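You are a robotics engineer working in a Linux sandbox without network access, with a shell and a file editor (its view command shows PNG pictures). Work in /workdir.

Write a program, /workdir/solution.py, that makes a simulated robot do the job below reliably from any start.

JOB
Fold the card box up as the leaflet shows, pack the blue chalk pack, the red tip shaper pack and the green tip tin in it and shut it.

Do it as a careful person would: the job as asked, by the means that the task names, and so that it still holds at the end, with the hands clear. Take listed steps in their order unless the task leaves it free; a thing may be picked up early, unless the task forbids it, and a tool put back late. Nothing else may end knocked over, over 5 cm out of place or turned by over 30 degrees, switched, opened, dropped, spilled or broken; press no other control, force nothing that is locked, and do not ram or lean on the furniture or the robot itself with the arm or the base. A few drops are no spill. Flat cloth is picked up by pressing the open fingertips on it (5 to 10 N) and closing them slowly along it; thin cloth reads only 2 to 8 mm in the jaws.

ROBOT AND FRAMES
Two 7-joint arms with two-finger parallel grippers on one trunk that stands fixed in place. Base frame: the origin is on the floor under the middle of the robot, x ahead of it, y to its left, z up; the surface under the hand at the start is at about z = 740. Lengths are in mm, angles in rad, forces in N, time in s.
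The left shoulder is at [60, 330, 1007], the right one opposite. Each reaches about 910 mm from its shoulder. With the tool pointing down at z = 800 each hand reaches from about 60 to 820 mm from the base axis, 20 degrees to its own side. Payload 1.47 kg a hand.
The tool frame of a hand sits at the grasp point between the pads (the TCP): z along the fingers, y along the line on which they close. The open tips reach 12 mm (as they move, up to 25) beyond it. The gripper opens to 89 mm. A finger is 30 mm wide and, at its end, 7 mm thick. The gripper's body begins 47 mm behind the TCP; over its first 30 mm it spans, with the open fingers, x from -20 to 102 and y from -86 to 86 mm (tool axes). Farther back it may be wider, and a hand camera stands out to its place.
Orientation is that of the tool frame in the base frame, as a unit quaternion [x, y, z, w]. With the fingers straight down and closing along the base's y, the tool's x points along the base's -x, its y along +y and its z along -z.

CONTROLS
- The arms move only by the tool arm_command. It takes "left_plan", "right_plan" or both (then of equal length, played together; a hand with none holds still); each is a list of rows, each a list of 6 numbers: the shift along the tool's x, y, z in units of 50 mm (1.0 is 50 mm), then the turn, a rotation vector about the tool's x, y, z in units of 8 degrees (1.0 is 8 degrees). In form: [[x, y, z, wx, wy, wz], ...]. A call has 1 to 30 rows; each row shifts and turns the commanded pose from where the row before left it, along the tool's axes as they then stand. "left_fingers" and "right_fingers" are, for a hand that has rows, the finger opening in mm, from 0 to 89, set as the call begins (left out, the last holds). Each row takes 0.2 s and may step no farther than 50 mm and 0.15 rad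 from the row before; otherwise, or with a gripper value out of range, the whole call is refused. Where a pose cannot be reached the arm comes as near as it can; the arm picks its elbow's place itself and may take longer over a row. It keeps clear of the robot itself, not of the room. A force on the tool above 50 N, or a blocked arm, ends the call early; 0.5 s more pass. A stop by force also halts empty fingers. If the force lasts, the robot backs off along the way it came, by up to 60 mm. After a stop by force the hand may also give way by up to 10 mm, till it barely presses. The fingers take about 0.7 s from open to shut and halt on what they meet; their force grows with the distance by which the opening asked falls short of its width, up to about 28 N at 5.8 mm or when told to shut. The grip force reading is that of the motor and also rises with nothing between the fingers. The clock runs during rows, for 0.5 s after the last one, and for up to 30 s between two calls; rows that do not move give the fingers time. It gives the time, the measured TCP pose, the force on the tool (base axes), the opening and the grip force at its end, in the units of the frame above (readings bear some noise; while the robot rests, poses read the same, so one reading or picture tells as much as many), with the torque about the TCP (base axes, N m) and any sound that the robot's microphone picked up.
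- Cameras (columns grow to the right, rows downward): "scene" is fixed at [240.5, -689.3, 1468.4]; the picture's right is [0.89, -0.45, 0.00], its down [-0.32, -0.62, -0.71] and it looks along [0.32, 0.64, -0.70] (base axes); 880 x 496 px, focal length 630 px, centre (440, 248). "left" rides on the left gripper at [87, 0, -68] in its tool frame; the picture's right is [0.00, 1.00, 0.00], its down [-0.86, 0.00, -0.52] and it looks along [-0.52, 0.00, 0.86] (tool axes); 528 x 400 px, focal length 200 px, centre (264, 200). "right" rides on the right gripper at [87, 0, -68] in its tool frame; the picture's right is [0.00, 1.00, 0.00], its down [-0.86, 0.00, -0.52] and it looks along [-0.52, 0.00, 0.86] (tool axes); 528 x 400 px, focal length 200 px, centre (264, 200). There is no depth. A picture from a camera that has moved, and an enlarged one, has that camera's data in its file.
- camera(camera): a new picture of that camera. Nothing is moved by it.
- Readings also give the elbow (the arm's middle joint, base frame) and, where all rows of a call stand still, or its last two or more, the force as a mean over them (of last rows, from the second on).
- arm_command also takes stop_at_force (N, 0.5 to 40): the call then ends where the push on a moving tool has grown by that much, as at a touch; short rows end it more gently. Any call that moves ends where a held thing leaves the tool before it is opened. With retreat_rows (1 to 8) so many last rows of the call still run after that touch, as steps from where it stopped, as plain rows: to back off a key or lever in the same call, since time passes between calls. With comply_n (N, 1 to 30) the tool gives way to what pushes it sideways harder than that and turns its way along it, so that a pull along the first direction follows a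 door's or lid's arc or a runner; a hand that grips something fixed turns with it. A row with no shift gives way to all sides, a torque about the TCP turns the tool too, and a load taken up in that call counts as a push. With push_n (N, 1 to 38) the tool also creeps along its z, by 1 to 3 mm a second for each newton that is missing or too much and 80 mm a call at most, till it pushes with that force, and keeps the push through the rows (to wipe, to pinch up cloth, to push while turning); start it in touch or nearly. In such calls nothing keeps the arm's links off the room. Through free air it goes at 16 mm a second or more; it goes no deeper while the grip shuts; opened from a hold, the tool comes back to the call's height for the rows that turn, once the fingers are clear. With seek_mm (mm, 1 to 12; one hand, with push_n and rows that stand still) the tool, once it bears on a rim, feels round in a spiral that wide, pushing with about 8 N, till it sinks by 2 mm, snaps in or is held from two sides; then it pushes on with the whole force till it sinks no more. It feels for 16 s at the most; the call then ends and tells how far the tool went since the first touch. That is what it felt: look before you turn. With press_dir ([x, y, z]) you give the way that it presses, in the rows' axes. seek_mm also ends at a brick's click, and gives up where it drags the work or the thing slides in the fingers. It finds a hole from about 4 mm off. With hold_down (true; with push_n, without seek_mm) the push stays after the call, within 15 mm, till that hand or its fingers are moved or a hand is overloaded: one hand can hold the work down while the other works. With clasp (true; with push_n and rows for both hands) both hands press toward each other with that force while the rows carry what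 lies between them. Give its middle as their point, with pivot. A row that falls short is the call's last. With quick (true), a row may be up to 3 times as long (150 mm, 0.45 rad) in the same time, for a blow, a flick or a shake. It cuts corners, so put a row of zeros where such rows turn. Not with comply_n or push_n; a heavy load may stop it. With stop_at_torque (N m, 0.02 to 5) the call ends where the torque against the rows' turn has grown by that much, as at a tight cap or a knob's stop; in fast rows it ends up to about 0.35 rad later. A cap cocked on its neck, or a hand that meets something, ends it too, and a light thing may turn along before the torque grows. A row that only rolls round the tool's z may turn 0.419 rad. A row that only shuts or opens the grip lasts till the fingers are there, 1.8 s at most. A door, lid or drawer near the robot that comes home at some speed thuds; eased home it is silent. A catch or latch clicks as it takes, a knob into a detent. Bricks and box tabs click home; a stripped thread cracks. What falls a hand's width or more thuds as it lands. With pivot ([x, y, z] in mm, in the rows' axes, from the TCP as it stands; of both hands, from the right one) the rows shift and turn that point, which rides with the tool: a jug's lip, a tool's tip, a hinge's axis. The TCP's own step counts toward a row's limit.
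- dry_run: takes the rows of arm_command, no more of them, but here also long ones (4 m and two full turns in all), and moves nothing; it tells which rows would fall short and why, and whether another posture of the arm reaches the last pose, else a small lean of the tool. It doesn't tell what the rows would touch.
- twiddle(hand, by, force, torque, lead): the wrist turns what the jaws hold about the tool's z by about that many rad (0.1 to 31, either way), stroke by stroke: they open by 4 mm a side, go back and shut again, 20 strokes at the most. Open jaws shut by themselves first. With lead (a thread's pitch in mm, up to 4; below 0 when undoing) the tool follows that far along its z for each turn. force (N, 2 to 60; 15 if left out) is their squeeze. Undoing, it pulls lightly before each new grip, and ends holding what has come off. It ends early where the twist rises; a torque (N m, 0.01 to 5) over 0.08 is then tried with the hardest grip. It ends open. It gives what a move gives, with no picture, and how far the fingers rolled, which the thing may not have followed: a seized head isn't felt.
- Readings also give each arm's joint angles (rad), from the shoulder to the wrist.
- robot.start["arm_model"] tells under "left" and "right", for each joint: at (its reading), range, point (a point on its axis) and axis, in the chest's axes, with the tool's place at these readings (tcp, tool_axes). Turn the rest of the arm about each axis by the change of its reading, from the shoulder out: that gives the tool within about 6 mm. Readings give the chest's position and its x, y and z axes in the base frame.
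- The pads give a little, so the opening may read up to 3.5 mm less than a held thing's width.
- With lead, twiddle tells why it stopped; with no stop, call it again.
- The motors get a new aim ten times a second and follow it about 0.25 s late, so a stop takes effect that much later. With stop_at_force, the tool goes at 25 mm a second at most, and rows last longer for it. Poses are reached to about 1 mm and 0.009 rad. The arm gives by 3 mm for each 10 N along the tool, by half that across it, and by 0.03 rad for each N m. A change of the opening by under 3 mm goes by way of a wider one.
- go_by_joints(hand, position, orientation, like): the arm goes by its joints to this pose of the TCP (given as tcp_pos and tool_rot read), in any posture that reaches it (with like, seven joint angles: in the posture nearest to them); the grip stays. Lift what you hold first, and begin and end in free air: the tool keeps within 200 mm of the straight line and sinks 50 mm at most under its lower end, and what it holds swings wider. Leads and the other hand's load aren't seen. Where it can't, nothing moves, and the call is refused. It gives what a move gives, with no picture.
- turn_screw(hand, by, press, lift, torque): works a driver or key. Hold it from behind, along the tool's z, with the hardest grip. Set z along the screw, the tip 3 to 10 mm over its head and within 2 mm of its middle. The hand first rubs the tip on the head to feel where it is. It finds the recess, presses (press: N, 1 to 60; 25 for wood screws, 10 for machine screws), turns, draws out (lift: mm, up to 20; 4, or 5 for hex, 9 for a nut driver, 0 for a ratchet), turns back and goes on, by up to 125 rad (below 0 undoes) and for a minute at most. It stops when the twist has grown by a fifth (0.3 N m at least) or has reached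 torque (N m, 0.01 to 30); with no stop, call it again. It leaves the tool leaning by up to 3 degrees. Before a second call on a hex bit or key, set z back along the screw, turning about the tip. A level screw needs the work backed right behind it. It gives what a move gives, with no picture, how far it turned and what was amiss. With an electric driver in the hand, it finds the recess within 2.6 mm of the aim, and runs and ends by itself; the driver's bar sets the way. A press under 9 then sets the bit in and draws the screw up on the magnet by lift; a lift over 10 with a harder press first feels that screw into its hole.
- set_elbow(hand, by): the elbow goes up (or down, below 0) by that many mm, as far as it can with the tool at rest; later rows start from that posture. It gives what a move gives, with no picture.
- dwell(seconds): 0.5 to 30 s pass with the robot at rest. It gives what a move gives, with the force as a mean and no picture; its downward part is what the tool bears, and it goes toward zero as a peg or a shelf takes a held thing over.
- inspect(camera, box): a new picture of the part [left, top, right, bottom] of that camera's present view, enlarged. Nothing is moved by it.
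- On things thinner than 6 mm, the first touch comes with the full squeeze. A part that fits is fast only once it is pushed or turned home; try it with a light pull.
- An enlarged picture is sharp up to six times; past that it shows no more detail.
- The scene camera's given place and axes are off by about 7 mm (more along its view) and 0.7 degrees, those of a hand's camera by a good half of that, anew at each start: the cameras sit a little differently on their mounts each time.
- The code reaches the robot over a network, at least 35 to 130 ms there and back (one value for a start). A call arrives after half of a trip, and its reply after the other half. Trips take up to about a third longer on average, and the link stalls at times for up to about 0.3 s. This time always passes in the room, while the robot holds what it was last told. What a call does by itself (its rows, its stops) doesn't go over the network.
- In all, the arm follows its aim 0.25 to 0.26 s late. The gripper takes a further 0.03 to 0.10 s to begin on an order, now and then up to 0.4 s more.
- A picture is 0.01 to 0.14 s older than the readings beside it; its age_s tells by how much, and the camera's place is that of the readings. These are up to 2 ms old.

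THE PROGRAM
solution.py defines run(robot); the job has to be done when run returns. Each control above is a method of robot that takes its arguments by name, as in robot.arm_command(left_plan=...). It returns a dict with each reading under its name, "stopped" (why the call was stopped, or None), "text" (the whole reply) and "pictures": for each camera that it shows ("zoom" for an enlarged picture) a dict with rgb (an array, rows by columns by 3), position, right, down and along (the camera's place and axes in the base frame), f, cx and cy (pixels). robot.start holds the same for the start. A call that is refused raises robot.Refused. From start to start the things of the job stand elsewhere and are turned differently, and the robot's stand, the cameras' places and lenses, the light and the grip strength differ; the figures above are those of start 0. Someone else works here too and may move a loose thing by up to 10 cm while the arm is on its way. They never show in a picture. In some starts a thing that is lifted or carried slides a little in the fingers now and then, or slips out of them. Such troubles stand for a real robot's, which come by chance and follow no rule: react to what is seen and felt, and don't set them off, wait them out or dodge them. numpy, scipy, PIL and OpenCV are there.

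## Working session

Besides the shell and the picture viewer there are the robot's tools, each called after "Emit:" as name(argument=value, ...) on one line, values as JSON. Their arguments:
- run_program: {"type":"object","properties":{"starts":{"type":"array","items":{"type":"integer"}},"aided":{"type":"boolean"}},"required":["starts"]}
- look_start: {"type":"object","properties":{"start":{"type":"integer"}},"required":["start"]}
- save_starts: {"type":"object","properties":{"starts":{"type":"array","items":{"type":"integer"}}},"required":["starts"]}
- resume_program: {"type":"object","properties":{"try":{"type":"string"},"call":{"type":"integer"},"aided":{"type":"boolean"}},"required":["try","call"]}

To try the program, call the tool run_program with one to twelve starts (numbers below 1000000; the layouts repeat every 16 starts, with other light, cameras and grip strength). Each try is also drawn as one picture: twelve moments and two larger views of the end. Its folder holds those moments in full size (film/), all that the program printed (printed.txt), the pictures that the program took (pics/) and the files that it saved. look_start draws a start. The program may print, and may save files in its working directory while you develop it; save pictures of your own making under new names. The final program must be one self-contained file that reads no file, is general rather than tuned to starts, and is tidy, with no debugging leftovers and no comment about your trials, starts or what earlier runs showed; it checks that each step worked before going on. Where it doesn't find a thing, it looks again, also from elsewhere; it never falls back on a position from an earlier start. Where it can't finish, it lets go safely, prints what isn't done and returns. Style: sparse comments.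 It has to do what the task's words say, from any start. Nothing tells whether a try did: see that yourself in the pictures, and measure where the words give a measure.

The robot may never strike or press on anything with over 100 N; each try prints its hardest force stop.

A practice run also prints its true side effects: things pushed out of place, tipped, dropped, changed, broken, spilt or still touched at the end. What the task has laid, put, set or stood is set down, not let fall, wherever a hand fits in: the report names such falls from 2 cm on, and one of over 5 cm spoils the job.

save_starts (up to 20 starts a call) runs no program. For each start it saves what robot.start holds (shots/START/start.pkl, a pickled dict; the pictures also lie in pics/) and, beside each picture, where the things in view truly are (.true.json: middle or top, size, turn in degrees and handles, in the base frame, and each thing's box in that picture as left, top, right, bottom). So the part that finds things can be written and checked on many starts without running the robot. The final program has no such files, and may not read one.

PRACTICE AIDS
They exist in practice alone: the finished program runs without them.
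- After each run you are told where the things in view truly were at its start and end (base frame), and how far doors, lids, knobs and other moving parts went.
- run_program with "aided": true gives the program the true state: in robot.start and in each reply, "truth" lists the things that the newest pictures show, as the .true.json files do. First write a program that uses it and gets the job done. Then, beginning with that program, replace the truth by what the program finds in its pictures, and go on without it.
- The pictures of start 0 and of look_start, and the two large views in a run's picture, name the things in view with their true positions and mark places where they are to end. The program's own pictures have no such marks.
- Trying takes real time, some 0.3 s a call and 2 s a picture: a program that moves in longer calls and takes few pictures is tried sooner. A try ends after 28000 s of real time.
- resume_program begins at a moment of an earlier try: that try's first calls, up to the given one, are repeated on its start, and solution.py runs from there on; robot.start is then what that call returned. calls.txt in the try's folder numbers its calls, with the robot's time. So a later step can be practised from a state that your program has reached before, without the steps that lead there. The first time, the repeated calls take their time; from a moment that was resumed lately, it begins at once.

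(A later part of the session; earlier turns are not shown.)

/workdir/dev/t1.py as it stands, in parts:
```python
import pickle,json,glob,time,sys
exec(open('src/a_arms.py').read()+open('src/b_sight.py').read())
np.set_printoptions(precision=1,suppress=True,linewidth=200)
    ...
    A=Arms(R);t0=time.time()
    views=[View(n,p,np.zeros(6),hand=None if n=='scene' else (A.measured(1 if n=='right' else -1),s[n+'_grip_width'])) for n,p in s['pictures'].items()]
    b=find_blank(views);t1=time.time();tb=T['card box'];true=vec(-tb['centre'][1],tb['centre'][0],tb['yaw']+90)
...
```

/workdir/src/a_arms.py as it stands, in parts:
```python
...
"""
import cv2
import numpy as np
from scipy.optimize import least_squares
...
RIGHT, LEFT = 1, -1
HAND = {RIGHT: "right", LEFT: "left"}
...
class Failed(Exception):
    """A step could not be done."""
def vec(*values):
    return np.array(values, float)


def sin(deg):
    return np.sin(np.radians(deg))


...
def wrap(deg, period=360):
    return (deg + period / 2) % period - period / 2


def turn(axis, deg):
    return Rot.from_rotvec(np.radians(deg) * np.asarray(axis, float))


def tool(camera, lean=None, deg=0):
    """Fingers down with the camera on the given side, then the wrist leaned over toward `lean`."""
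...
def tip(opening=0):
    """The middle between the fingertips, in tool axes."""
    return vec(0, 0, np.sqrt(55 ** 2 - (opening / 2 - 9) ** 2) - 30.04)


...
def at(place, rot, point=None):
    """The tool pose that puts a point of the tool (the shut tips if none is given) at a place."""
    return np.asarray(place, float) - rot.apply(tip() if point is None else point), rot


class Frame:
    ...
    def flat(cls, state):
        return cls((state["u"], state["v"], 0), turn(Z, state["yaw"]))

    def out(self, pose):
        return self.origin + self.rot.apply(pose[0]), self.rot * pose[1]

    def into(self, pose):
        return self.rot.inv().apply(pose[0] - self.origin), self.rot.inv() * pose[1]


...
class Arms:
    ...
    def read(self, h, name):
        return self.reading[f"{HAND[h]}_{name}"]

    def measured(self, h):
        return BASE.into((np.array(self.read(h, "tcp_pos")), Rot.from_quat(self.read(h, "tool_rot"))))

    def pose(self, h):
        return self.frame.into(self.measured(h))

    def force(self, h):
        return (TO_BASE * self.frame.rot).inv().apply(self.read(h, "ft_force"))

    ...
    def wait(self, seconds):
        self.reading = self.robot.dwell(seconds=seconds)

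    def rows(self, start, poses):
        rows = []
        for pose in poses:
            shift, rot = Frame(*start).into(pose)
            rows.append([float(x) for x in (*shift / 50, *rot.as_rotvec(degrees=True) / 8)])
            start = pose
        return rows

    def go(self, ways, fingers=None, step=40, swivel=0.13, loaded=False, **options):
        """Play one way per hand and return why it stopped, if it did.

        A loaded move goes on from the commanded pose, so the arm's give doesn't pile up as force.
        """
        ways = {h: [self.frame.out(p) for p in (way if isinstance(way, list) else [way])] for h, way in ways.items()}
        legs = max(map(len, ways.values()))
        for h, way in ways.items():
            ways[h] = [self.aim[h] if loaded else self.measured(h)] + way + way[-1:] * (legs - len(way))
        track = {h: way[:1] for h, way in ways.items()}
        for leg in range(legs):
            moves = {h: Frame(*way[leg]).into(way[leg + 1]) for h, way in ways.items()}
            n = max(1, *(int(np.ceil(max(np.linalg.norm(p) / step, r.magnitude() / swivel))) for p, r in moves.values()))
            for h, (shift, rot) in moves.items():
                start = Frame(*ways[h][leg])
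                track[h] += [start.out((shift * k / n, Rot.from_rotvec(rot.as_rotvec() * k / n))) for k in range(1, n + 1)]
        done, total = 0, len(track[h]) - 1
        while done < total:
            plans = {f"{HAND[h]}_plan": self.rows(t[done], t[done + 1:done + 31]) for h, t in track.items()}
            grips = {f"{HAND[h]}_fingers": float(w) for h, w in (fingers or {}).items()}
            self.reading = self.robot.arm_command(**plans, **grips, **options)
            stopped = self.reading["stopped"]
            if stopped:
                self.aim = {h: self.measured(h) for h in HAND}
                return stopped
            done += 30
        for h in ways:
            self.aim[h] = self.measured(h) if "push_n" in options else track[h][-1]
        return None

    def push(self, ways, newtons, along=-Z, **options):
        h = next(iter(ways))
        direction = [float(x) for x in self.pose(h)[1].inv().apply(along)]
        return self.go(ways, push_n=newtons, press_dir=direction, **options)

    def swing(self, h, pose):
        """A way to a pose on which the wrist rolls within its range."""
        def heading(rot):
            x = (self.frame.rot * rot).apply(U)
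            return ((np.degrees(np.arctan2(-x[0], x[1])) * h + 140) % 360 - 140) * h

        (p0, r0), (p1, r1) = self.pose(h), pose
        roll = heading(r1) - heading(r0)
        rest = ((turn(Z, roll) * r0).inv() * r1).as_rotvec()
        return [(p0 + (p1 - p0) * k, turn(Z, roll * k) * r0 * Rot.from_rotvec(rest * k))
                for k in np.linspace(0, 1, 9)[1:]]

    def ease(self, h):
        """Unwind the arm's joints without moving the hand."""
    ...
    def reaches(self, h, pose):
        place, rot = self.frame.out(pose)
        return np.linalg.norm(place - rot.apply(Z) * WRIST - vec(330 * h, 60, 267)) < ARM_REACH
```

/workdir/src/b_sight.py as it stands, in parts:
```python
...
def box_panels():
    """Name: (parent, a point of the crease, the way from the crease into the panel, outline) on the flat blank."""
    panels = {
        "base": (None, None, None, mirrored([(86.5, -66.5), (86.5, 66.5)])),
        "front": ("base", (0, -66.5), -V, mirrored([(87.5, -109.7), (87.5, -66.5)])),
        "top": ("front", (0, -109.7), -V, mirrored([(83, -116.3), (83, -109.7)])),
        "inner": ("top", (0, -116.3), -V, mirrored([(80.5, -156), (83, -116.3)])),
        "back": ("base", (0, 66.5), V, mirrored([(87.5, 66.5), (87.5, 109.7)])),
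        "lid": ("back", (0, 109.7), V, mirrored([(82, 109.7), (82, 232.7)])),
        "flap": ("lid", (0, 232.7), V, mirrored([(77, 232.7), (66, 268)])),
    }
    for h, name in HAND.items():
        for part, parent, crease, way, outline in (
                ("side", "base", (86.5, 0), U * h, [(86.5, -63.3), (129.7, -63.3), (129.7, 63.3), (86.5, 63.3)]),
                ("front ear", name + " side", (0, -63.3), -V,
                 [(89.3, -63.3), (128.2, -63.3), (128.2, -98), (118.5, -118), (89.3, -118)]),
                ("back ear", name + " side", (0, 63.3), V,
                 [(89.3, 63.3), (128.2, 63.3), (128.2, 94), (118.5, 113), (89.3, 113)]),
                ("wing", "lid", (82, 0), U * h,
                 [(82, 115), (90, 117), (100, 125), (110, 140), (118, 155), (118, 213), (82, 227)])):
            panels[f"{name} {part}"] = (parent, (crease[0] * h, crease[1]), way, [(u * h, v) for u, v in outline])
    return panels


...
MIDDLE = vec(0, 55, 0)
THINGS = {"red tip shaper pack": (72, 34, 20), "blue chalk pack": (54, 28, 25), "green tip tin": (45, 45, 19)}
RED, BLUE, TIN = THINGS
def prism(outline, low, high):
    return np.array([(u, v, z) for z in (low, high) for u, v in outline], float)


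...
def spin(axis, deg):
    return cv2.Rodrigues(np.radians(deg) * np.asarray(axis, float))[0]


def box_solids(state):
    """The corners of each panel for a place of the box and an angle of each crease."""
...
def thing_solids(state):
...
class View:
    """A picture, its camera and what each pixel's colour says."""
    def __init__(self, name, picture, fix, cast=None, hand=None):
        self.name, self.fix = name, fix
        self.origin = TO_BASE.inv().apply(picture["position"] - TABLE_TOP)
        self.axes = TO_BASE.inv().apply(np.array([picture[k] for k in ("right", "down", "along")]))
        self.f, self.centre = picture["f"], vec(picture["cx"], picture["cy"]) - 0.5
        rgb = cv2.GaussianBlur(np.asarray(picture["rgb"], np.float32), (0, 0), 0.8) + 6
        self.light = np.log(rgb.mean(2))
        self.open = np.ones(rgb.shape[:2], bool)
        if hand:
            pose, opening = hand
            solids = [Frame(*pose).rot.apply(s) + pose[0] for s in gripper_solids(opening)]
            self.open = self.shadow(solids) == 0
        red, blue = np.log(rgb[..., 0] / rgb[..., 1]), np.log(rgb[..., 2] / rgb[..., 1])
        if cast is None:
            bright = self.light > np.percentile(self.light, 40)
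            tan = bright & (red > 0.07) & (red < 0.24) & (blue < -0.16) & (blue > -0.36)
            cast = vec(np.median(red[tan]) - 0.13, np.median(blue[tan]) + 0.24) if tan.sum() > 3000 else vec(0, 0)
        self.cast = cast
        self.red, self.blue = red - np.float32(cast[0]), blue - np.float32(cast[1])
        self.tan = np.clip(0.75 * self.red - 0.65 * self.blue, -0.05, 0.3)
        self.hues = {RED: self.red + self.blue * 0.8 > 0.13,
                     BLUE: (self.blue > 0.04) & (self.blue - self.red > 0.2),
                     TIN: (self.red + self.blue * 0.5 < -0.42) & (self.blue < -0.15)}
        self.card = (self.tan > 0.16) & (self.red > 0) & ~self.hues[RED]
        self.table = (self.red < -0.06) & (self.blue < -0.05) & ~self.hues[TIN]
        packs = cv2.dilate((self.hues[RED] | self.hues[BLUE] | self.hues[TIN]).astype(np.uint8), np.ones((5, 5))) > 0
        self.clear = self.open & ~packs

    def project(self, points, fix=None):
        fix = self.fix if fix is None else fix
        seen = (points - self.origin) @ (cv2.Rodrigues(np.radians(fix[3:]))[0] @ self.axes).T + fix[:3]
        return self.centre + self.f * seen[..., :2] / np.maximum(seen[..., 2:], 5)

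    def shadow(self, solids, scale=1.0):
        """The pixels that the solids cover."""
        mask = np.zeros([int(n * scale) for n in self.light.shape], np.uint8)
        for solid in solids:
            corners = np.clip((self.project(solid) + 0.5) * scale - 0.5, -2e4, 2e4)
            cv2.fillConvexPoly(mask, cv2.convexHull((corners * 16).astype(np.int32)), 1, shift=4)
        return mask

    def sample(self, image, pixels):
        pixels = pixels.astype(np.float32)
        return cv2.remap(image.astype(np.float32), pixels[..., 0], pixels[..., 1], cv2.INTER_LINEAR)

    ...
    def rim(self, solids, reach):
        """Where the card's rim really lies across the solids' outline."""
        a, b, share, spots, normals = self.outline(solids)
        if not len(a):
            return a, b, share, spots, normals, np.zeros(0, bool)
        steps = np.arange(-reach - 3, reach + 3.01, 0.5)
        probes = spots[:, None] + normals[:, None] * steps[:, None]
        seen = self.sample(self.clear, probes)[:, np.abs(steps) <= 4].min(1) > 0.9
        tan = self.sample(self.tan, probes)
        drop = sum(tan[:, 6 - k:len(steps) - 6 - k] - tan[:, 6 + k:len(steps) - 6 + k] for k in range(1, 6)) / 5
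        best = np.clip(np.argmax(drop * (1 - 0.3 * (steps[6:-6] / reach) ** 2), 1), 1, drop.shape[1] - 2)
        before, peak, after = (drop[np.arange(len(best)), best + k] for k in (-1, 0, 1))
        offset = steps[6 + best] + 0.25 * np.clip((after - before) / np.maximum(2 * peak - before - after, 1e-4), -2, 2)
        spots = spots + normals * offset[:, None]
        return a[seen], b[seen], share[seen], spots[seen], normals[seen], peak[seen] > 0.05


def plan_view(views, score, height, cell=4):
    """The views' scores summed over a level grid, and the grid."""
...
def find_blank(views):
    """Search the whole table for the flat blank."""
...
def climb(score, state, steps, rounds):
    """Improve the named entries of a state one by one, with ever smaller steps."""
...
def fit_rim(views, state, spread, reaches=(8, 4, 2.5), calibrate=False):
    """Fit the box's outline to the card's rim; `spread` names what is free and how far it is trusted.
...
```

```bash
cd /workdir; python - <<'E'
s=open('src/a_arms.py').read()
old=s[s.index("    def go(self, ways"):s.index("    def push(self")]
new='''    def track(self, ways, starts, step, swivel):
        """Cut the ways into rows that the hands play together."""
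        legs = max(map(len, ways.values()))
        ways = {h: [starts[h]] + way + way[-1:] * (legs - len(way)) for h, way in ways.items()}
        track = {h: way[:1] for h, way in ways.items()}
        for leg in range(legs):
            moves = {h: Frame(*way[leg]).into(way[leg + 1]) for h, way in ways.items()}
            n = int(max(max(np.linalg.norm(p) / step, r.magnitude() / swivel) for p, r in moves.values()) + 0.999) or 1
            for h, (shift, rot) in moves.items():
                start, roll = Frame(*ways[h][leg]), rot.as_rotvec()
                track[h] += [start.out((shift * k / n, Rot.from_rotvec(roll * k / n))) for k in range(1, n + 1)]
        return track

    def go(self, ways, fingers=None, step=40, swivel=0.13, loaded=False, carrying=False, **options):
        """Play one way per hand and return why it stopped, if it did.

        A loaded move goes on from the commanded pose, so that the arm's give doesn't pile up as force.
        """
        ways = {h: [self.frame.out(p) for p in (way if isinstance(way, list) else [way])] for h, way in ways.items()}
        track = self.track(ways, {h: self.aim[h] if loaded else self.measured(h) for h in ways}, step, swivel)
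        grips = {f"{HAND[h]}_fingers": float(w) for h, w in (fingers or {}).items()}
        while len(next(iter(track.values()))) > 1:
            plans = {f"{HAND[h]}_plan": self.rows(poses[0], poses[1:31]) for h, poses in track.items()}
            self.reading = self.robot.arm_command(**plans, **grips, **options)
            stopped = self.reading["stopped"]
            if not stopped:
                track = {h: poses[min(30, len(poses) - 1):] for h, poses in track.items()}
                continue
            self.aim = {h: self.measured(h) for h in HAND}
            if carrying or "held thing left" not in stopped:
                return stopped
            row = max(int(re.search(r"row (\\d+)", stopped).group(1)), 1)
            track = self.track({h: poses[row:] or poses[-1:] for h, poses in track.items()}, self.aim, step, swivel)
        for h in ways:
            self.aim[h] = self.measured(h) if "push_n" in options else track[h][-1]
        return None

    def reach(self, ways, fingers=None, **options):
        """A move through free air, which has to arrive."""
        goals = {h: way[-1] if isinstance(way, list) else way for h, way in ways.items()}
        for _ in range(3):
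            if self.go(ways, fingers, **options):
                break
            if all(np.linalg.norm(self.pose(h)[0] - goal[0]) < 2.5 for h, goal in goals.items()):
                return
            ways = goals
        if any(np.linalg.norm(self.pose(h)[0] - goal[0]) > 8 for h, goal in goals.items()):
            raise Failed("a hand could not get to its place")

    def grip(self, h, opening):
        self.go({h: [self.frame.into(self.aim[h])] * 4}, {h: opening}, loaded=True)

'''
s=s.replace(old,new).replace("import cv2\n","import re\n\nimport cv2\n")
open('src/a_arms.py','w').write(s)

s=open('src/b_sight.py').read()
s=s.replace('''                ("wing", "lid",''','''                ("tab", "inner", (0, -156), -V, [(31, -159), (64, -159), (64, -156), (31, -156)]),
                ("wing", "lid",''')
s=s.replace('''        self.tan = np.clip(0.75 * self.red - 0.65 * self.blue, -0.05, 0.3)
''','''        self.tan = rgb @ np.float32([np.exp(-cast[0]), -0.55, -0.45 * np.exp(-cast[1])])
''')
s=s.replace('''(self.tan > 0.16) & (self.red > 0) & ~self.hues[RED]''','''(0.75 * self.red - 0.65 * self.blue > 0.16) & (self.tan > 12) & (self.red > 0) & ~self.hues[RED]''')
s=s.replace('''        best = np.clip(np.argmax(drop * (1 - 0.3 * (steps[6:-6] / reach) ** 2), 1), 1, drop.shape[1] - 2)
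''','''        card = self.sample(self.card, probes)
        likely = (1.2 - card[:, 12:]) * (0.2 + card[:, :-12]) * (1 - 0.3 * (steps[6:-6] / reach) ** 2)
        rough = np.argmax(drop * likely, 1)
        near = np.abs(np.arange(drop.shape[1]) - rough[:, None]) <= 3
        best = np.clip(np.argmax(drop * near, 1), 1, drop.shape[1] - 2)
''').replace("peak[seen] > 0.05","peak[seen] > 6")
open('src/b_sight.py','w').write(s)
E
python dev/t1.py 0 12 | cut -c1-170
```

```text
0 [-0.7  4.9  2. ] [-3.7  4.2  0.6] 0.95 t 2.2 0.9 [array([ 2.2,  2.4, -5.2,  0.3, -0.2,  0.3]), array([ 0.2, -5.4,  4.3, -0.3, -0.4,  0.1])] [[-0.04, 0.03], [-0.02, 0.02
1 [-4.4 -1.9  0. ] [-2.2  2.9  0.4] 1.0 t 2.3 0.9 [array([-2.6, -1.1, -9.7, -0.2,  0. ,  0.1]), array([-3.2,  0.1,  1.6,  0.5,  0.3,  0.4])] [[-0.03, 0.01], [-0.02, 0.01]
2 [2.2 5.4 2. ] [-4.3  1.9  0.2] 0.97 t 2.0 1.0 [array([-0.7,  0.4, -0.1,  0. , -0.3, -0. ]), array([-1. , -1.9, -4.6, -0.3, -0.5,  0. ])] [[-0.02, -0.02], [0.01, -0.02]]
3 [-4.8  0.1  0. ] [-0.1 -4.1 -0.2] 0.92 t 2.4 1.6 [array([ 3.2,  0.8, -3. , -0.2,  0.2, -0.1]), array([ 2.7,  1.1, -2.7, -0.1,  0.5, -0.1])] [[-0.01, 0.02], [0.01, 0.01]
4 [-1.2 -0.9  0. ] [ 4.9 -2.4 -0.7] 0.87 t 3.1 1.6 [array([ 3.8,  4. , -7.9, -0.3,  0.2, -0.5]), array([-0.5,  1.5,  4.8, -0. ,  0.3, -0. ])] [[-0.01, -0.03], [-0.01, -0.
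5 [-1.8 -3.7  1. ] [-0.8 -5.2 -0.2] 0.94 t 3.0 0.9 [array([ 4.7,  5.6, -8. , -0.5,  0.3, -0. ]), array([-1.1, -0.4, -2.2,  0.2,  0. ,  0.1])] [[-0.01, 0.06], [-0.02, 0.05
6 [ 2.6 -3.8  1. ] [-4.8 -0.5 -0.3] 0.97 t 2.4 1.0 [array([-3.2, -0.1,  2.1,  0.2, -0.6, -0.3]), array([-5.4, -1.7, -3.3,  0.3, -0.2,  0.1])] [[0.01, -0.0], [-0.03, 0.02]
7 [ 2.2 -5.9 -2. ] [ 4.5 -2.3  0.1] 0.98 t 2.3 1.1 [array([ 2. , -0.2, -2. ,  0.3, -0.1, -0.2]), array([ 0.1,  1.8,  1.3,  0.3,  0.4, -0.2])] [[-0.04, -0.0], [-0.04, 0.01
8 [6.8 1.1 0. ] [ 3.9 -2.8 -0.4] 0.95 t 2.2 1.3 [array([ 0.5, -0.3, -5.5, -0.2, -0.3, -0.1]), array([ 0.9,  1.7, -1.6, -0.3,  0.7, -0.3])] [[-0.04, 0.0], [-0.05, 0.01]]
9 [0.6 2.5 1. ] [ 0.8 -0.7  0.3] 0.99 t 2.1 0.8 [array([ 5.5,  2.4, -3.4,  0.1, -0.3, -0.4]), array([ 3.6, -1.5,  1. , -0.3, -0.2, -0.3])] [[0.03, -0.02], [0.02, -0.02]]
10 [-4.2 -0.6  1. ] [-1.1  2.9 -0.2] 1.0 t 2.0 0.9 [array([-0.6, -1.2,  7.2,  0.2,  0.2, -0.1]), array([-3.2, -0.5, -3.2,  0.3,  0.2, -0. ])] [[-0.01, 0.0], [-0.04, 0.03]
11 [ 4.4 -6.8  0. ] [10.  -3.7 -0.6] 0.97 t 1.9 0.8 [array([ 5.9,  1.7,  1.5,  0. ,  0.3, -0.1]), array([ 5.4,  0.4, -9.1,  0.3,  0.5, -0.2])] [[0.03, -0.02], [-0.01, -0.
```

```bash
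cd /workdir; cat >> src/b_sight.py <<'E'


def agreement(views, maps, solids, scale=0.5):
    return sum(float((view.shadow(solids, scale) * score).sum()) for view, score in zip(views, maps))


def shrunk(score, scale=0.5):
    return cv2.resize(score.astype(np.float32), None, fx=scale, fy=scale, interpolation=cv2.INTER_AREA)


def find_thing(views, name, allowed, floor):
    """Find one of the things to pack where `allowed` says it may be; `floor` gives the height that it lies at."""
    masks = {view: cv2.morphologyEx(view.hues[name].astype(np.uint8), cv2.MORPH_CLOSE, np.ones((7, 7))) for view in views}
    votes, grid = plan_view(views, masks.get, 15)
    seen, _ = plan_view(views, lambda view: 1.0, 15)
    votes = cv2.blur(votes / np.maximum(seen, 0.5 + 0.25 * len(views)), (7, 7)) * allowed(grid)
    _, peak, _, (col, row) = cv2.minMaxLoc(votes)
    if peak < 0.25:
        return None
    u, v = grid[row, col]
    a, b, c = THINGS[name]
    maps = [(2.0 * masks[view] - 1) * view.open for view in views]
    best = None
    for size, doubt in [((a, b, c), 1), ((a, c, b), 0.88), ((b, c, a), 0.88)][:1 if name == TIN else 3]:
        def score(state):
            return agreement(views, maps, thing_solids(state), 1)

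        starts = [dict(u=u, v=v, z=floor(u, v), yaw=yaw, size=size, round=name == TIN) for yaw in range(0, 180, 30)]
        state, value = climb(score, max(starts, key=score), dict(u=8, v=8, yaw=0 if name == TIN else 16), 5)
        if best is None or value * doubt > best[0]:
            best = value * doubt, state
    area = agreement(views, [view.open for view in views], thing_solids(best[1]), 1)
    return best[1] if best[0] > 0.15 * area > 0 else None


def find_edge(views):
    """How far ahead the table's near edge lies."""
    u, v = np.meshgrid(np.arange(-450, 450, 6.0), np.arange(120, 640, 1.0))
    points, rise = np.dstack([u, v, 0 * u]), 0
    for view in views:
        pixels = view.project(points)
        table, seen = view.sample(view.table, pixels), view.sample(view.open & ~view.card, pixels)
        rise = rise + ((table[6:] - table[:-6]) * seen[6:] * seen[:-6]).sum(1)
    k = int(np.argmax(rise))
    near = slice(max(k - 6, 0), k + 7)
    return float(np.average(v[3:-3, 0][near], weights=np.maximum(rise[near], 1e-6))) if rise[k] > 15 else None
E
cat > src/c_room.py <<'E'


class Room(Arms):
    """Looks at the table and keeps track of what lies on it."""

    def __init__(self, robot):
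        super().__init__(robot)
        self.fix = {name: np.zeros(6) for name in ("scene", *HAND.values())}
        self.cast = {}
        self.box = self.edge = self.grid = self.table = self.room = None
        self.things = {}

    def seen(self, name, picture):
        hand = next(((self.measured(h), self.opening(h)) for h in HAND if HAND[h] == name), None)
        return View(name, picture, self.fix[name], self.cast.get(name), hand)

    def view(self, name):
        reply = self.robot.camera(camera=name)
        return self.seen(name, reply["pictures"][name])

    def views_from(self, places, cameras):
        """Pictures from both hands, with the wrists rolled as given."""
        self.frame = Frame()
        self.reach({h: self.swing(h, (places[h], tool(cameras[h]))) for h in HAND}, {RIGHT: 0, LEFT: 0})
        self.wait(0.5)
        return [self.view(name) for name in HAND.values()]

    def survey(self):
        """Find the blank, calibrate the hands' cameras on it, and map the table."""
        first = [self.seen(name, picture) for name, picture in self.robot.start["pictures"].items()]
        box = find_blank(first)
        for ahead in (450, 620):
            box = box or find_blank(self.views_from({h: vec(150 * h, ahead, 230) for h in HAND}, {RIGHT: -V, LEFT: -V}))
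        if box is None:
            raise Failed("the blank was not found")
        u, v, _ = Frame.flat(box).out((MIDDLE, tool(V)))[0]
        middle, views = vec(np.clip(u, -80, 80), np.clip(v, 440, 630), 215), []
        for apart, ahead, cameras in ((100, 0, (-V, -V)), (95, 0, (U, -U)), (100, 10, (V, V))):
            views += self.views_from({h: middle + vec(apart * h, ahead, 0) for h in HAND}, dict(zip(HAND, cameras)))
        self.cast = {name: np.median([view.cast for view in views if view.name == name], 0) for name in HAND.values()}
        self.box, share = fit_rim(views, find_blank(views) or box, dict(u=50, v=50, yaw=20), (10, 5, 2.5), True)
        self.edge = find_edge(views)
        if share < 0.6 or self.edge is None:
            raise Failed("the blank and the table's edge were not made out")
        self.map_table(views + first)
        for name in THINGS:
            self.search(name, views + [view for view in first if view.name != "scene"])

    def map_table(self, views):
        """`table` holds how far each cell lies from the table's rim, `room` how far from what stands on it."""
        green, self.grid = plan_view(views, lambda view: view.table, 0)
        free = cv2.morphologyEx(np.uint8((green > 0.9) & (self.grid[..., 1] > self.edge)), cv2.MORPH_OPEN, np.ones((4, 4)))
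        _, labels, stats, _ = cv2.connectedComponentsWithStats(free)
        free = np.uint8(np.isin(labels, 1 + np.flatnonzero(stats[1:, cv2.CC_STAT_AREA] > 600)))
        top = cv2.fillConvexPoly(np.zeros_like(free), cv2.convexHull(cv2.findNonZero(free)), 1)
        self.table = cv2.distanceTransform(top, cv2.DIST_L2, 5) * 4
        taken = np.uint8((self.table > 12) & (free == 0) & ~self.covered(box_solids(self.box), 16))
        self.room = cv2.distanceTransform(1 - cv2.morphologyEx(taken, cv2.MORPH_OPEN, np.ones((4, 4))), cv2.DIST_L2, 5) * 4

    def cell(self, place):
        col, row = np.clip(np.round((np.asarray(place)[:2] - self.grid[0, 0]) / 4), 0, np.array(self.grid.shape[1::-1]) - 1)
        return int(row), int(col)

    def covered(self, solids, margin=0):
        """The cells of the map that lie under the solids, or within a margin of them."""
        mask = np.ones(self.grid.shape[:2], np.uint8)
        for solid in solids:
            corners = np.round((solid[:, :2] - self.grid[0, 0]) * 4).astype(np.int32)
            cv2.fillConvexPoly(mask, cv2.convexHull(corners), 0, shift=4)
        return cv2.distanceTransform(mask, cv2.DIST_L2, 5) * 4 <= margin if margin else mask == 0

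    def floor(self, u, v):
        lying = [solid for solid in box_solids(self.box) if solid[:, 2].max() < 8]
        return 3.0 * self.covered(lying)[self.cell((u, v))]

    def spot(self, name, views, near=None):
        def allowed(grid):
            return self.table > 0 if near is None else np.linalg.norm(grid - (near["u"], near["v"]), axis=-1) < 140

        thing = find_thing(views, name, allowed, self.floor)
        if thing:
            self.things[name] = thing
        return thing

    def search(self, name, views=None):
        """Find a thing anywhere on the table, looking from ever other places."""
        if views and self.spot(name, views):
            return
        for apart, ahead, camera in ((130, 0, V), (280, 60, V), (250, 120, -V), (110, 160, V), (330, 0, -V)):
            places = {h: vec(apart * h, min(self.edge + 90 + ahead, 620), 230) for h in HAND}
            if self.spot(name, self.views_from(places, {RIGHT: camera, LEFT: camera})):
                return
        raise Failed(f"the {name} was not found")

    def rise(self, *hands, height=130):
        self.go({h: (vec(*self.pose(h)[0][:2], max(height, self.pose(h)[0][2])), self.pose(h)[1]) for h in hands})

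    def home(self, *hands):
        """Take the hands up beside the box, from where their cameras see it."""
        self.frame = Frame((self.box["u"], self.box["v"], 0))
        self.reach({h: self.swing(h, (vec(190 * h, 10, 190), tool(V))) for h in hands}, {h: 0 for h in hands})
        for h in hands:
            self.ease(h)
        self.frame = Frame.flat(self.box)

    def look(self, **expected):
        """Measure where the box stands and how its creases are bent."""
        self.home(RIGHT, LEFT)
        self.wait(0.5)
        views = [self.view(name) for name in HAND.values()]
        self.box = self.measure(views, {**self.box, **{name.replace("_", " "): a for name, a in expected.items()}})
        self.frame = Frame.flat(self.box)
        return views

    def measure(self, views, state):
        return state
E
cat > src/d_things.py <<'E'


SLOTS = {RED: (-24, 26), BLUE: (-30, -24), TIN: (42, 2)}


class Packer(Room):
    """Picks the three things up and sets them down."""

    def footprint(self, name, margin=0):
        return self.covered(thing_solids(self.things[name]), margin)

    def grasps(self, name):
        """Ways to take a thing, best first, as (hand, pose, opening, width, upright)."""
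        thing = self.things[name]
        place = vec(thing["u"], thing["v"], thing["z"])
        others = [s for other in self.things if other != name for s in thing_solids(self.things[other])]
        walls = [s for s in box_solids(self.box) if s[:, 2].max() > 12]
        taken = self.covered(others + walls)
        yaws = range(0, 360, 30) if thing["round"] else thing["yaw"] + np.arange(0, 360, 90)
        found = []
        for yaw in yaws:
            camera = turn(Z, yaw).apply(U)
            width = thing["size"][1 if abs(wrap(yaw - thing["yaw"], 180)) < 45 else 0]
            for spare in (30, 20, 12):
                opening = min(width + spare, 88)
                fingers = [prism([(x, y * s) for x in (-17, 17) for y in (opening / 2, opening / 2 + 11)], 0, 0)
                           @ spin(Z, yaw).T + place for s in (1, -1)]
                clash = (self.covered(fingers) & taken).sum()
                for h in HAND:
                    home = vec(330 * h, 60, 0) - place
                    facing = camera @ home / np.linalg.norm(home)
                    for lean in (0, 12, 24):
                        rot = tool(camera, camera * np.sign(facing or 1), lean)
                        pose = at(place + Z * (4 + 14 * sin(lean)), rot, tip(width))
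                        hand = prism([(x, y) for x in (-45, 110) for y in (-40, 40)], 0, 0) @ spin(Z, yaw).T + place
                        if facing < 0.8 and all(self.reaches(h, (pose[0] + Z * up, rot)) for up in (0, 70)):
                            tall = self.covered([s for s in walls if s[:, 2].max() > 70]) & self.covered([hand])
                            cost = (10 * clash + tall.sum() + width - spare / 4 + 5 * lean + 8 * facing
                                    - 0.2 * h * place[0] + 6 * abs(camera[1]) * thing["round"])
                            found.append((cost, (h, pose, opening, width, lean == 0)))
                            break
        if not found:
            raise Failed(f"the {name} is out of reach")
        return min(found, key=lambda grasp: grasp[0])[1]

    def pick(self, name):
        """Take a thing; returns the hand and the hand's pose in the thing's frame, or None."""
        self.frame = Frame()
        for _ in range(4):
            h, (place, rot), opening, width, _ = self.grasps(name)
            self.rise(RIGHT, LEFT, height=200)
            self.reach({h: self.swing(h, (vec(*place[:2], 200), rot)),
                        -h: self.swing(-h, (vec(-320 * h, 400, 220), tool(V)))}, {h: opening})
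            self.reach({h: (place + Z * 70, rot)})
            before = self.things[name]
            thing = self.spot(name, [self.view(HAND[h])], before)
            if thing is None:
                self.rise(h, height=200)
                self.search(name)
                continue
            hand, pose, opening, width, _ = self.grasps(name)
            if hand == h and np.linalg.norm(pose[0] - place) < 15 and (pose[1] * rot.inv()).magnitude() < 0.6:
                break
        else:
            return None
        self.reach({h: (pose[0] + Z * 42, pose[1])}, {h: opening})
        if not self.go({h: pose}, step=6, stop_at_force=4):
            self.grip(h, 0)
            if abs(self.opening(h) + 1.5 - width) < 5:
                return h, Frame((thing["u"], thing["v"], thing["z"]), turn(Z, thing["yaw"])).into(pose)
        self.release(h, opening)
        return None

    def release(self, h, opening):
        self.aim[h] = self.measured(h)
        self.grip(h, min(opening, 88))
        self.rise(h, height=90)

    def carry(self, name, h, grasp, goal, yaw):
        """Take the held thing to a place, low over the table, and set it down; tells whether it got there."""
        thing, width = self.things[name], self.opening(h)
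        start, goal = vec(thing["u"], thing["v"], 0), vec(*goal[:2], 0)
        way = self.swing(h, Frame(goal, turn(Z, yaw)).out(grasp), 16)
        walls = self.covered([s for s in box_solids(self.box) if s[:, 2].max() > 12], 75)
        lifts = [52 if walls[self.cell(start + (goal - start) * k)] else 31 for k in np.linspace(0, 1, len(way) + 1)]
        level = Frame(start).out(grasp)[0][2]
        way = [(vec(*place[:2], level + lift), rot) for (place, rot), lift in zip([self.pose(h)] + way, lifts)]
        end = Frame(goal + Z * self.floor(*goal[:2]), turn(Z, yaw)).out(grasp)
        held = not self.go({h: way + way[-1:]}, step=25, carrying=True) and self.opening(h) > width - 4
        if held:
            self.go({h: way[-1]}, carrying=True)
            stopped = self.go({h: (end[0] - Z * 8, end[1])}, step=4, stop_at_force=3, carrying=True)
            held = self.opening(h) > width - 4
            if held and stopped and self.pose(h)[0][2] > end[0][2] + 13:
                self.go({h: way[::-1]}, step=25, carrying=True)
                self.go({h: (self.pose(h)[0] - Z * 60, way[0][1])}, step=4, stop_at_force=3, carrying=True)
                held = False
            elif held:
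                self.things[name] = dict(thing, u=goal[0], v=goal[1], z=self.floor(*goal[:2]), yaw=yaw)
        self.release(h, width + 9)
        return held

    def park(self, name, zone):
        """Move a thing to the nearest free place outside a zone."""
        picked = self.pick(name)
        if picked is None:
            return
        h, grasp = picked
        thing = self.things[name]
        others = [s for other in self.things if other != name for s in thing_solids(self.things[other])]
        gap = cv2.distanceTransform(np.uint8(~zone), cv2.DIST_L2, 5) * 4
        stretch = np.linalg.norm(self.grid - (330 * h, 60), axis=-1)
        cost = (np.linalg.norm(self.grid - (thing["u"], thing["v"]), axis=-1) + 1000 * self.covered(others, 62)
                + 30 * (np.maximum(50 - gap, 0) + np.maximum(48 - self.table, 0) + np.maximum(stretch - 660, 0)
                        + np.maximum(290 - stretch, 0)) + 8 * np.maximum(85 - self.room, 0))
        self.carry(name, h, grasp, self.grid[np.unravel_index(np.argmin(cost), cost.shape)], thing["yaw"])
        self.rise(h, height=110)
        if not self.spot(name, [self.view(HAND[h])], self.things[name]):
            self.rise(h, height=200)
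            self.search(name)
        self.rise(h, height=200)

    def clear(self, zone):
        """Move whichever of the things lie in a zone out of it; tells whether any was moved."""
        for moves in range(8):
            inside = [name for name in THINGS if (self.footprint(name) & zone).any()]
            if not inside:
                return moves > 0
            self.park(inside[moves % len(inside)], zone)
        raise Failed("the table could not be cleared for folding")

    def packed(self, name):
        """Whether a thing lies in the box, clear of where the lid's wings and flap come down."""
        box = Frame.flat(self.box)
        u, v, z = box.rot.inv().apply(thing_solids(self.things[name])[0] - box.origin).T
        return np.abs(u).max() < 71 and v.min() > -47 and v.max() < 63 and z.max() < 40

    def pack(self):
        for _ in range(12):
            views = self.look()
            for name in THINGS:
                if not self.spot(name, views, self.things[name]):
                    self.search(name)
            left = [name for name in THINGS if not self.packed(name)]
            if not left:
                return
            self.frame = Frame()
            name = left[0]
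            if not self.grasps(name)[4]:
                self.park(name, self.covered(box_solids(self.box), 45))
                continue
            picked = self.pick(name)
            if picked:
                h, grasp = picked
                box = Frame.flat(self.box)
                camera = grasp[1].apply(U)
                yaws = (-np.degrees(np.arctan2(camera[1], camera[0])) + vec(0, 180) if name == TIN else vec(0, 180))
                yaw = max(yaws, key=lambda a: turn(Z, a).apply(camera) @ vec(h, -2, 0))
                self.carry(name, h, grasp, box.out((vec(*SLOTS[name], 0), box.rot))[0], self.box["yaw"] + yaw)
            self.rise(RIGHT, LEFT, height=200)
        raise Failed("not all three things are in the box")
E
python - <<'E'
s=open('/workdir/src/a_arms.py').read()
s=s.replace("def swing(self, h, pose):","def swing(self, h, pose, legs=8):").replace("np.linspace(0, 1, 9)[1:]","np.linspace(0, 1, legs + 1)[1:]")
open('/workdir/src/a_arms.py','w').write(s)
E
```

```text
(no output)
```

```bash
cd /workdir; ls; wc -l src/* dev/*.py; cat src/a_arms.py
```

```text
dev
pics
runs
shots
solution.py
src
start0
view
  204 src/a_arms.py
  293 src/b_sight.py
  116 src/c_room.py
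  161 src/d_things.py
   30 dev/colstat.py
   15 dev/crops.py
   29 dev/e1.py
    5 dev/e10.py
   27 dev/e2.py
   35 dev/e3.py
   25 dev/e4.py
   12 dev/e5.py
   19 dev/e6.py
   10 dev/e7.py
   10 dev/e8.py
    9 dev/e9.py
    9 dev/e9_ok.py
   22 dev/geo.py
   26 dev/kin.py
  123 dev/lib.py
    0 dev/lib0.py
    9 dev/mont.py
  191 dev/ops.py
  191 dev/ops_038.py
   20 dev/rect.py
   10 dev/summ.py
   23 dev/t1.py
   19 dev/topall.py
 1643 total
"""Fold the card box as its leaflet shows, pack the three things and shut the lid.

Places are (u, v, z) in mm: u to the right, v ahead, z above the table. Folding moves are written in the
box's own frame: its origin under the middle of the base, v toward the lid. Angles are in degrees.
"""
import re

import cv2
import numpy as np
from scipy.optimize import least_squares
from scipy.spatial.transform import Rotation as Rot

RIGHT, LEFT = 1, -1
HAND = {RIGHT: "right", LEFT: "left"}
U, V, Z = np.eye(3)
TO_BASE = Rot.from_euler("z", -90, degrees=True)
TABLE_TOP = np.array([0.0, 0.0, 740.0])
EASY_JOINTS = [0.3, 0.0, 0.0, 2.25, 0.0, 0.92, 0.3]
ARM_REACH, WRIST = 700, 267


class Failed(Exception):
    """A step could not be done."""


def vec(*values):
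    return np.array(values, float)


def sin(deg):
    return np.sin(np.radians(deg))


def cos(deg):
    return np.cos(np.radians(deg))


def wrap(deg, period=360):
    return (deg + period / 2) % period - period / 2


def turn(axis, deg):
    return Rot.from_rotvec(np.radians(deg) * np.asarray(axis, float))


def tool(camera, lean=None, deg=0):
    """Fingers down with the camera on the given side, then the wrist leaned over toward `lean`."""
    rot = Rot.from_matrix(np.stack([camera, np.cross(-Z, camera), -Z], 1))
    if lean is None:
        return rot
    axis = np.cross(Z, lean)
    return turn(axis / np.linalg.norm(axis), deg) * rot


def tip(opening=0):
    """The middle between the fingertips, in tool axes."""
    return vec(0, 0, np.sqrt(55 ** 2 - (opening / 2 - 9) ** 2) - 30.04)


def pad(rot, side, opening):
    """The end of the pad of the finger that is on the given side."""
    return tip(opening) + V * np.sign(rot.apply(V) @ side) * opening / 2


def at(place, rot, point=None):
    """The tool pose that puts a point of the tool (the shut tips if none is given) at a place."""
    return np.asarray(place, float) - rot.apply(tip() if point is None else point), rot


class Frame:
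    def __init__(self, origin=(0, 0, 0), rot=Rot.identity()):
        self.origin, self.rot = np.asarray(origin, float), rot

    @classmethod
    def flat(cls, state):
        return cls((state["u"], state["v"], 0), turn(Z, state["yaw"]))

    def out(self, pose):
        return self.origin + self.rot.apply(pose[0]), self.rot * pose[1]

    def into(self, pose):
        return self.rot.inv().apply(pose[0] - self.origin), self.rot.inv() * pose[1]


BASE = Frame(TABLE_TOP, TO_BASE)


class Arms:
    """Moves the hands along ways that are given in the present frame."""

    def __init__(self, robot):
        self.robot = robot
        self.reading = robot.start
        self.frame = Frame()
        self.aim = {h: self.measured(h) for h in HAND}

    def read(self, h, name):
        return self.reading[f"{HAND[h]}_{name}"]

    def measured(self, h):
        return BASE.into((np.array(self.read(h, "tcp_pos")), Rot.from_quat(self.read(h, "tool_rot"))))

    def pose(self, h):
        return self.frame.into(self.measured(h))

    def force(self, h):
        return (TO_BASE * self.frame.rot).inv().apply(self.read(h, "ft_force"))

    def opening(self, h):
        return self.read(h, "grip_width")

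    def wait(self, seconds):
        self.reading = self.robot.dwell(seconds=seconds)

    def rows(self, start, poses):
        rows = []
        for pose in poses:
            shift, rot = Frame(*start).into(pose)
            rows.append([float(x) for x in (*shift / 50, *rot.as_rotvec(degrees=True) / 8)])
            start = pose
        return rows

    def track(self, ways, starts, step, swivel):
        """Cut the ways into rows that the hands play together."""
        legs = max(map(len, ways.values()))
        ways = {h: [starts[h]] + way + way[-1:] * (legs - len(way)) for h, way in ways.items()}
        track = {h: way[:1] for h, way in ways.items()}
        for leg in range(legs):
            moves = {h: Frame(*way[leg]).into(way[leg + 1]) for h, way in ways.items()}
            n = int(max(max(np.linalg.norm(p) / step, r.magnitude() / swivel) for p, r in moves.values()) + 0.999) or 1
            for h, (shift, rot) in moves.items():
                start, roll = Frame(*ways[h][leg]), rot.as_rotvec()
                track[h] += [start.out((shift * k / n, Rot.from_rotvec(roll * k / n))) for k in range(1, n + 1)]
        return track

    def go(self, ways, fingers=None, step=40, swivel=0.13, loaded=False, carrying=False, **options):
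        """Play one way per hand and return why it stopped, if it did.

        A loaded move goes on from the commanded pose, so that the arm's give doesn't pile up as force.
        """
        ways = {h: [self.frame.out(p) for p in (way if isinstance(way, list) else [way])] for h, way in ways.items()}
        track = self.track(ways, {h: self.aim[h] if loaded else self.measured(h) for h in ways}, step, swivel)
        grips = {f"{HAND[h]}_fingers": float(w) for h, w in (fingers or {}).items()}
        while len(next(iter(track.values()))) > 1:
            plans = {f"{HAND[h]}_plan": self.rows(poses[0], poses[1:31]) for h, poses in track.items()}
            self.reading = self.robot.arm_command(**plans, **grips, **options)
            stopped = self.reading["stopped"]
            if not stopped:
                track = {h: poses[min(30, len(poses) - 1):] for h, poses in track.items()}
                continue
            self.aim = {h: self.measured(h) for h in HAND}
            if carrying or "held thing left" not in stopped:
                return stopped
            row = max(int(re.search(r"row (\d+)", stopped).group(1)), 1)
            track = self.track({h: poses[row:] or poses[-1:] for h, poses in track.items()}, self.aim, step, swivel)
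        for h in ways:
            self.aim[h] = self.measured(h) if "push_n" in options else track[h][-1]
        return None

    def reach(self, ways, fingers=None, **options):
        """A move through free air, which has to arrive."""
        goals = {h: way[-1] if isinstance(way, list) else way for h, way in ways.items()}
        for _ in range(3):
            if self.go(ways, fingers, **options):
                break
            if all(np.linalg.norm(self.pose(h)[0] - goal[0]) < 2.5 for h, goal in goals.items()):
                return
            ways = goals
        if any(np.linalg.norm(self.pose(h)[0] - goal[0]) > 8 for h, goal in goals.items()):
            raise Failed("a hand could not get to its place")

    def grip(self, h, opening):
        self.go({h: [self.frame.into(self.aim[h])] * 4}, {h: opening}, loaded=True)

    def push(self, ways, newtons, along=-Z, **options):
        h = next(iter(ways))
        direction = [float(x) for x in self.pose(h)[1].inv().apply(along)]
        return self.go(ways, push_n=newtons, press_dir=direction, **options)

    def swing(self, h, pose, legs=8):
        """A way to a pose on which the wrist rolls within its range."""
        def heading(rot):
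            x = (self.frame.rot * rot).apply(U)
            return ((np.degrees(np.arctan2(-x[0], x[1])) * h + 140) % 360 - 140) * h

        (p0, r0), (p1, r1) = self.pose(h), pose
        roll = heading(r1) - heading(r0)
        rest = ((turn(Z, roll) * r0).inv() * r1).as_rotvec()
        return [(p0 + (p1 - p0) * k, turn(Z, roll * k) * r0 * Rot.from_rotvec(rest * k))
                for k in np.linspace(0, 1, legs + 1)[1:]]

    def ease(self, h):
        """Unwind the arm's joints without moving the hand."""
        if np.abs(np.subtract(self.read(h, "joint angles"), EASY_JOINTS))[[0, 2, 4]].max() > 0.6:
            try:
                self.reading = self.robot.go_by_joints(hand=HAND[h], position=self.read(h, "tcp_pos"),
                                                       orientation=self.read(h, "tool_rot"), like=EASY_JOINTS)
            except self.robot.Refused:
                return
            self.aim[h] = self.measured(h)

    def reaches(self, h, pose):
        place, rot = self.frame.out(pose)
        return np.linalg.norm(place - rot.apply(Z) * WRIST - vec(330 * h, 60, 267)) < ARM_REACH
```

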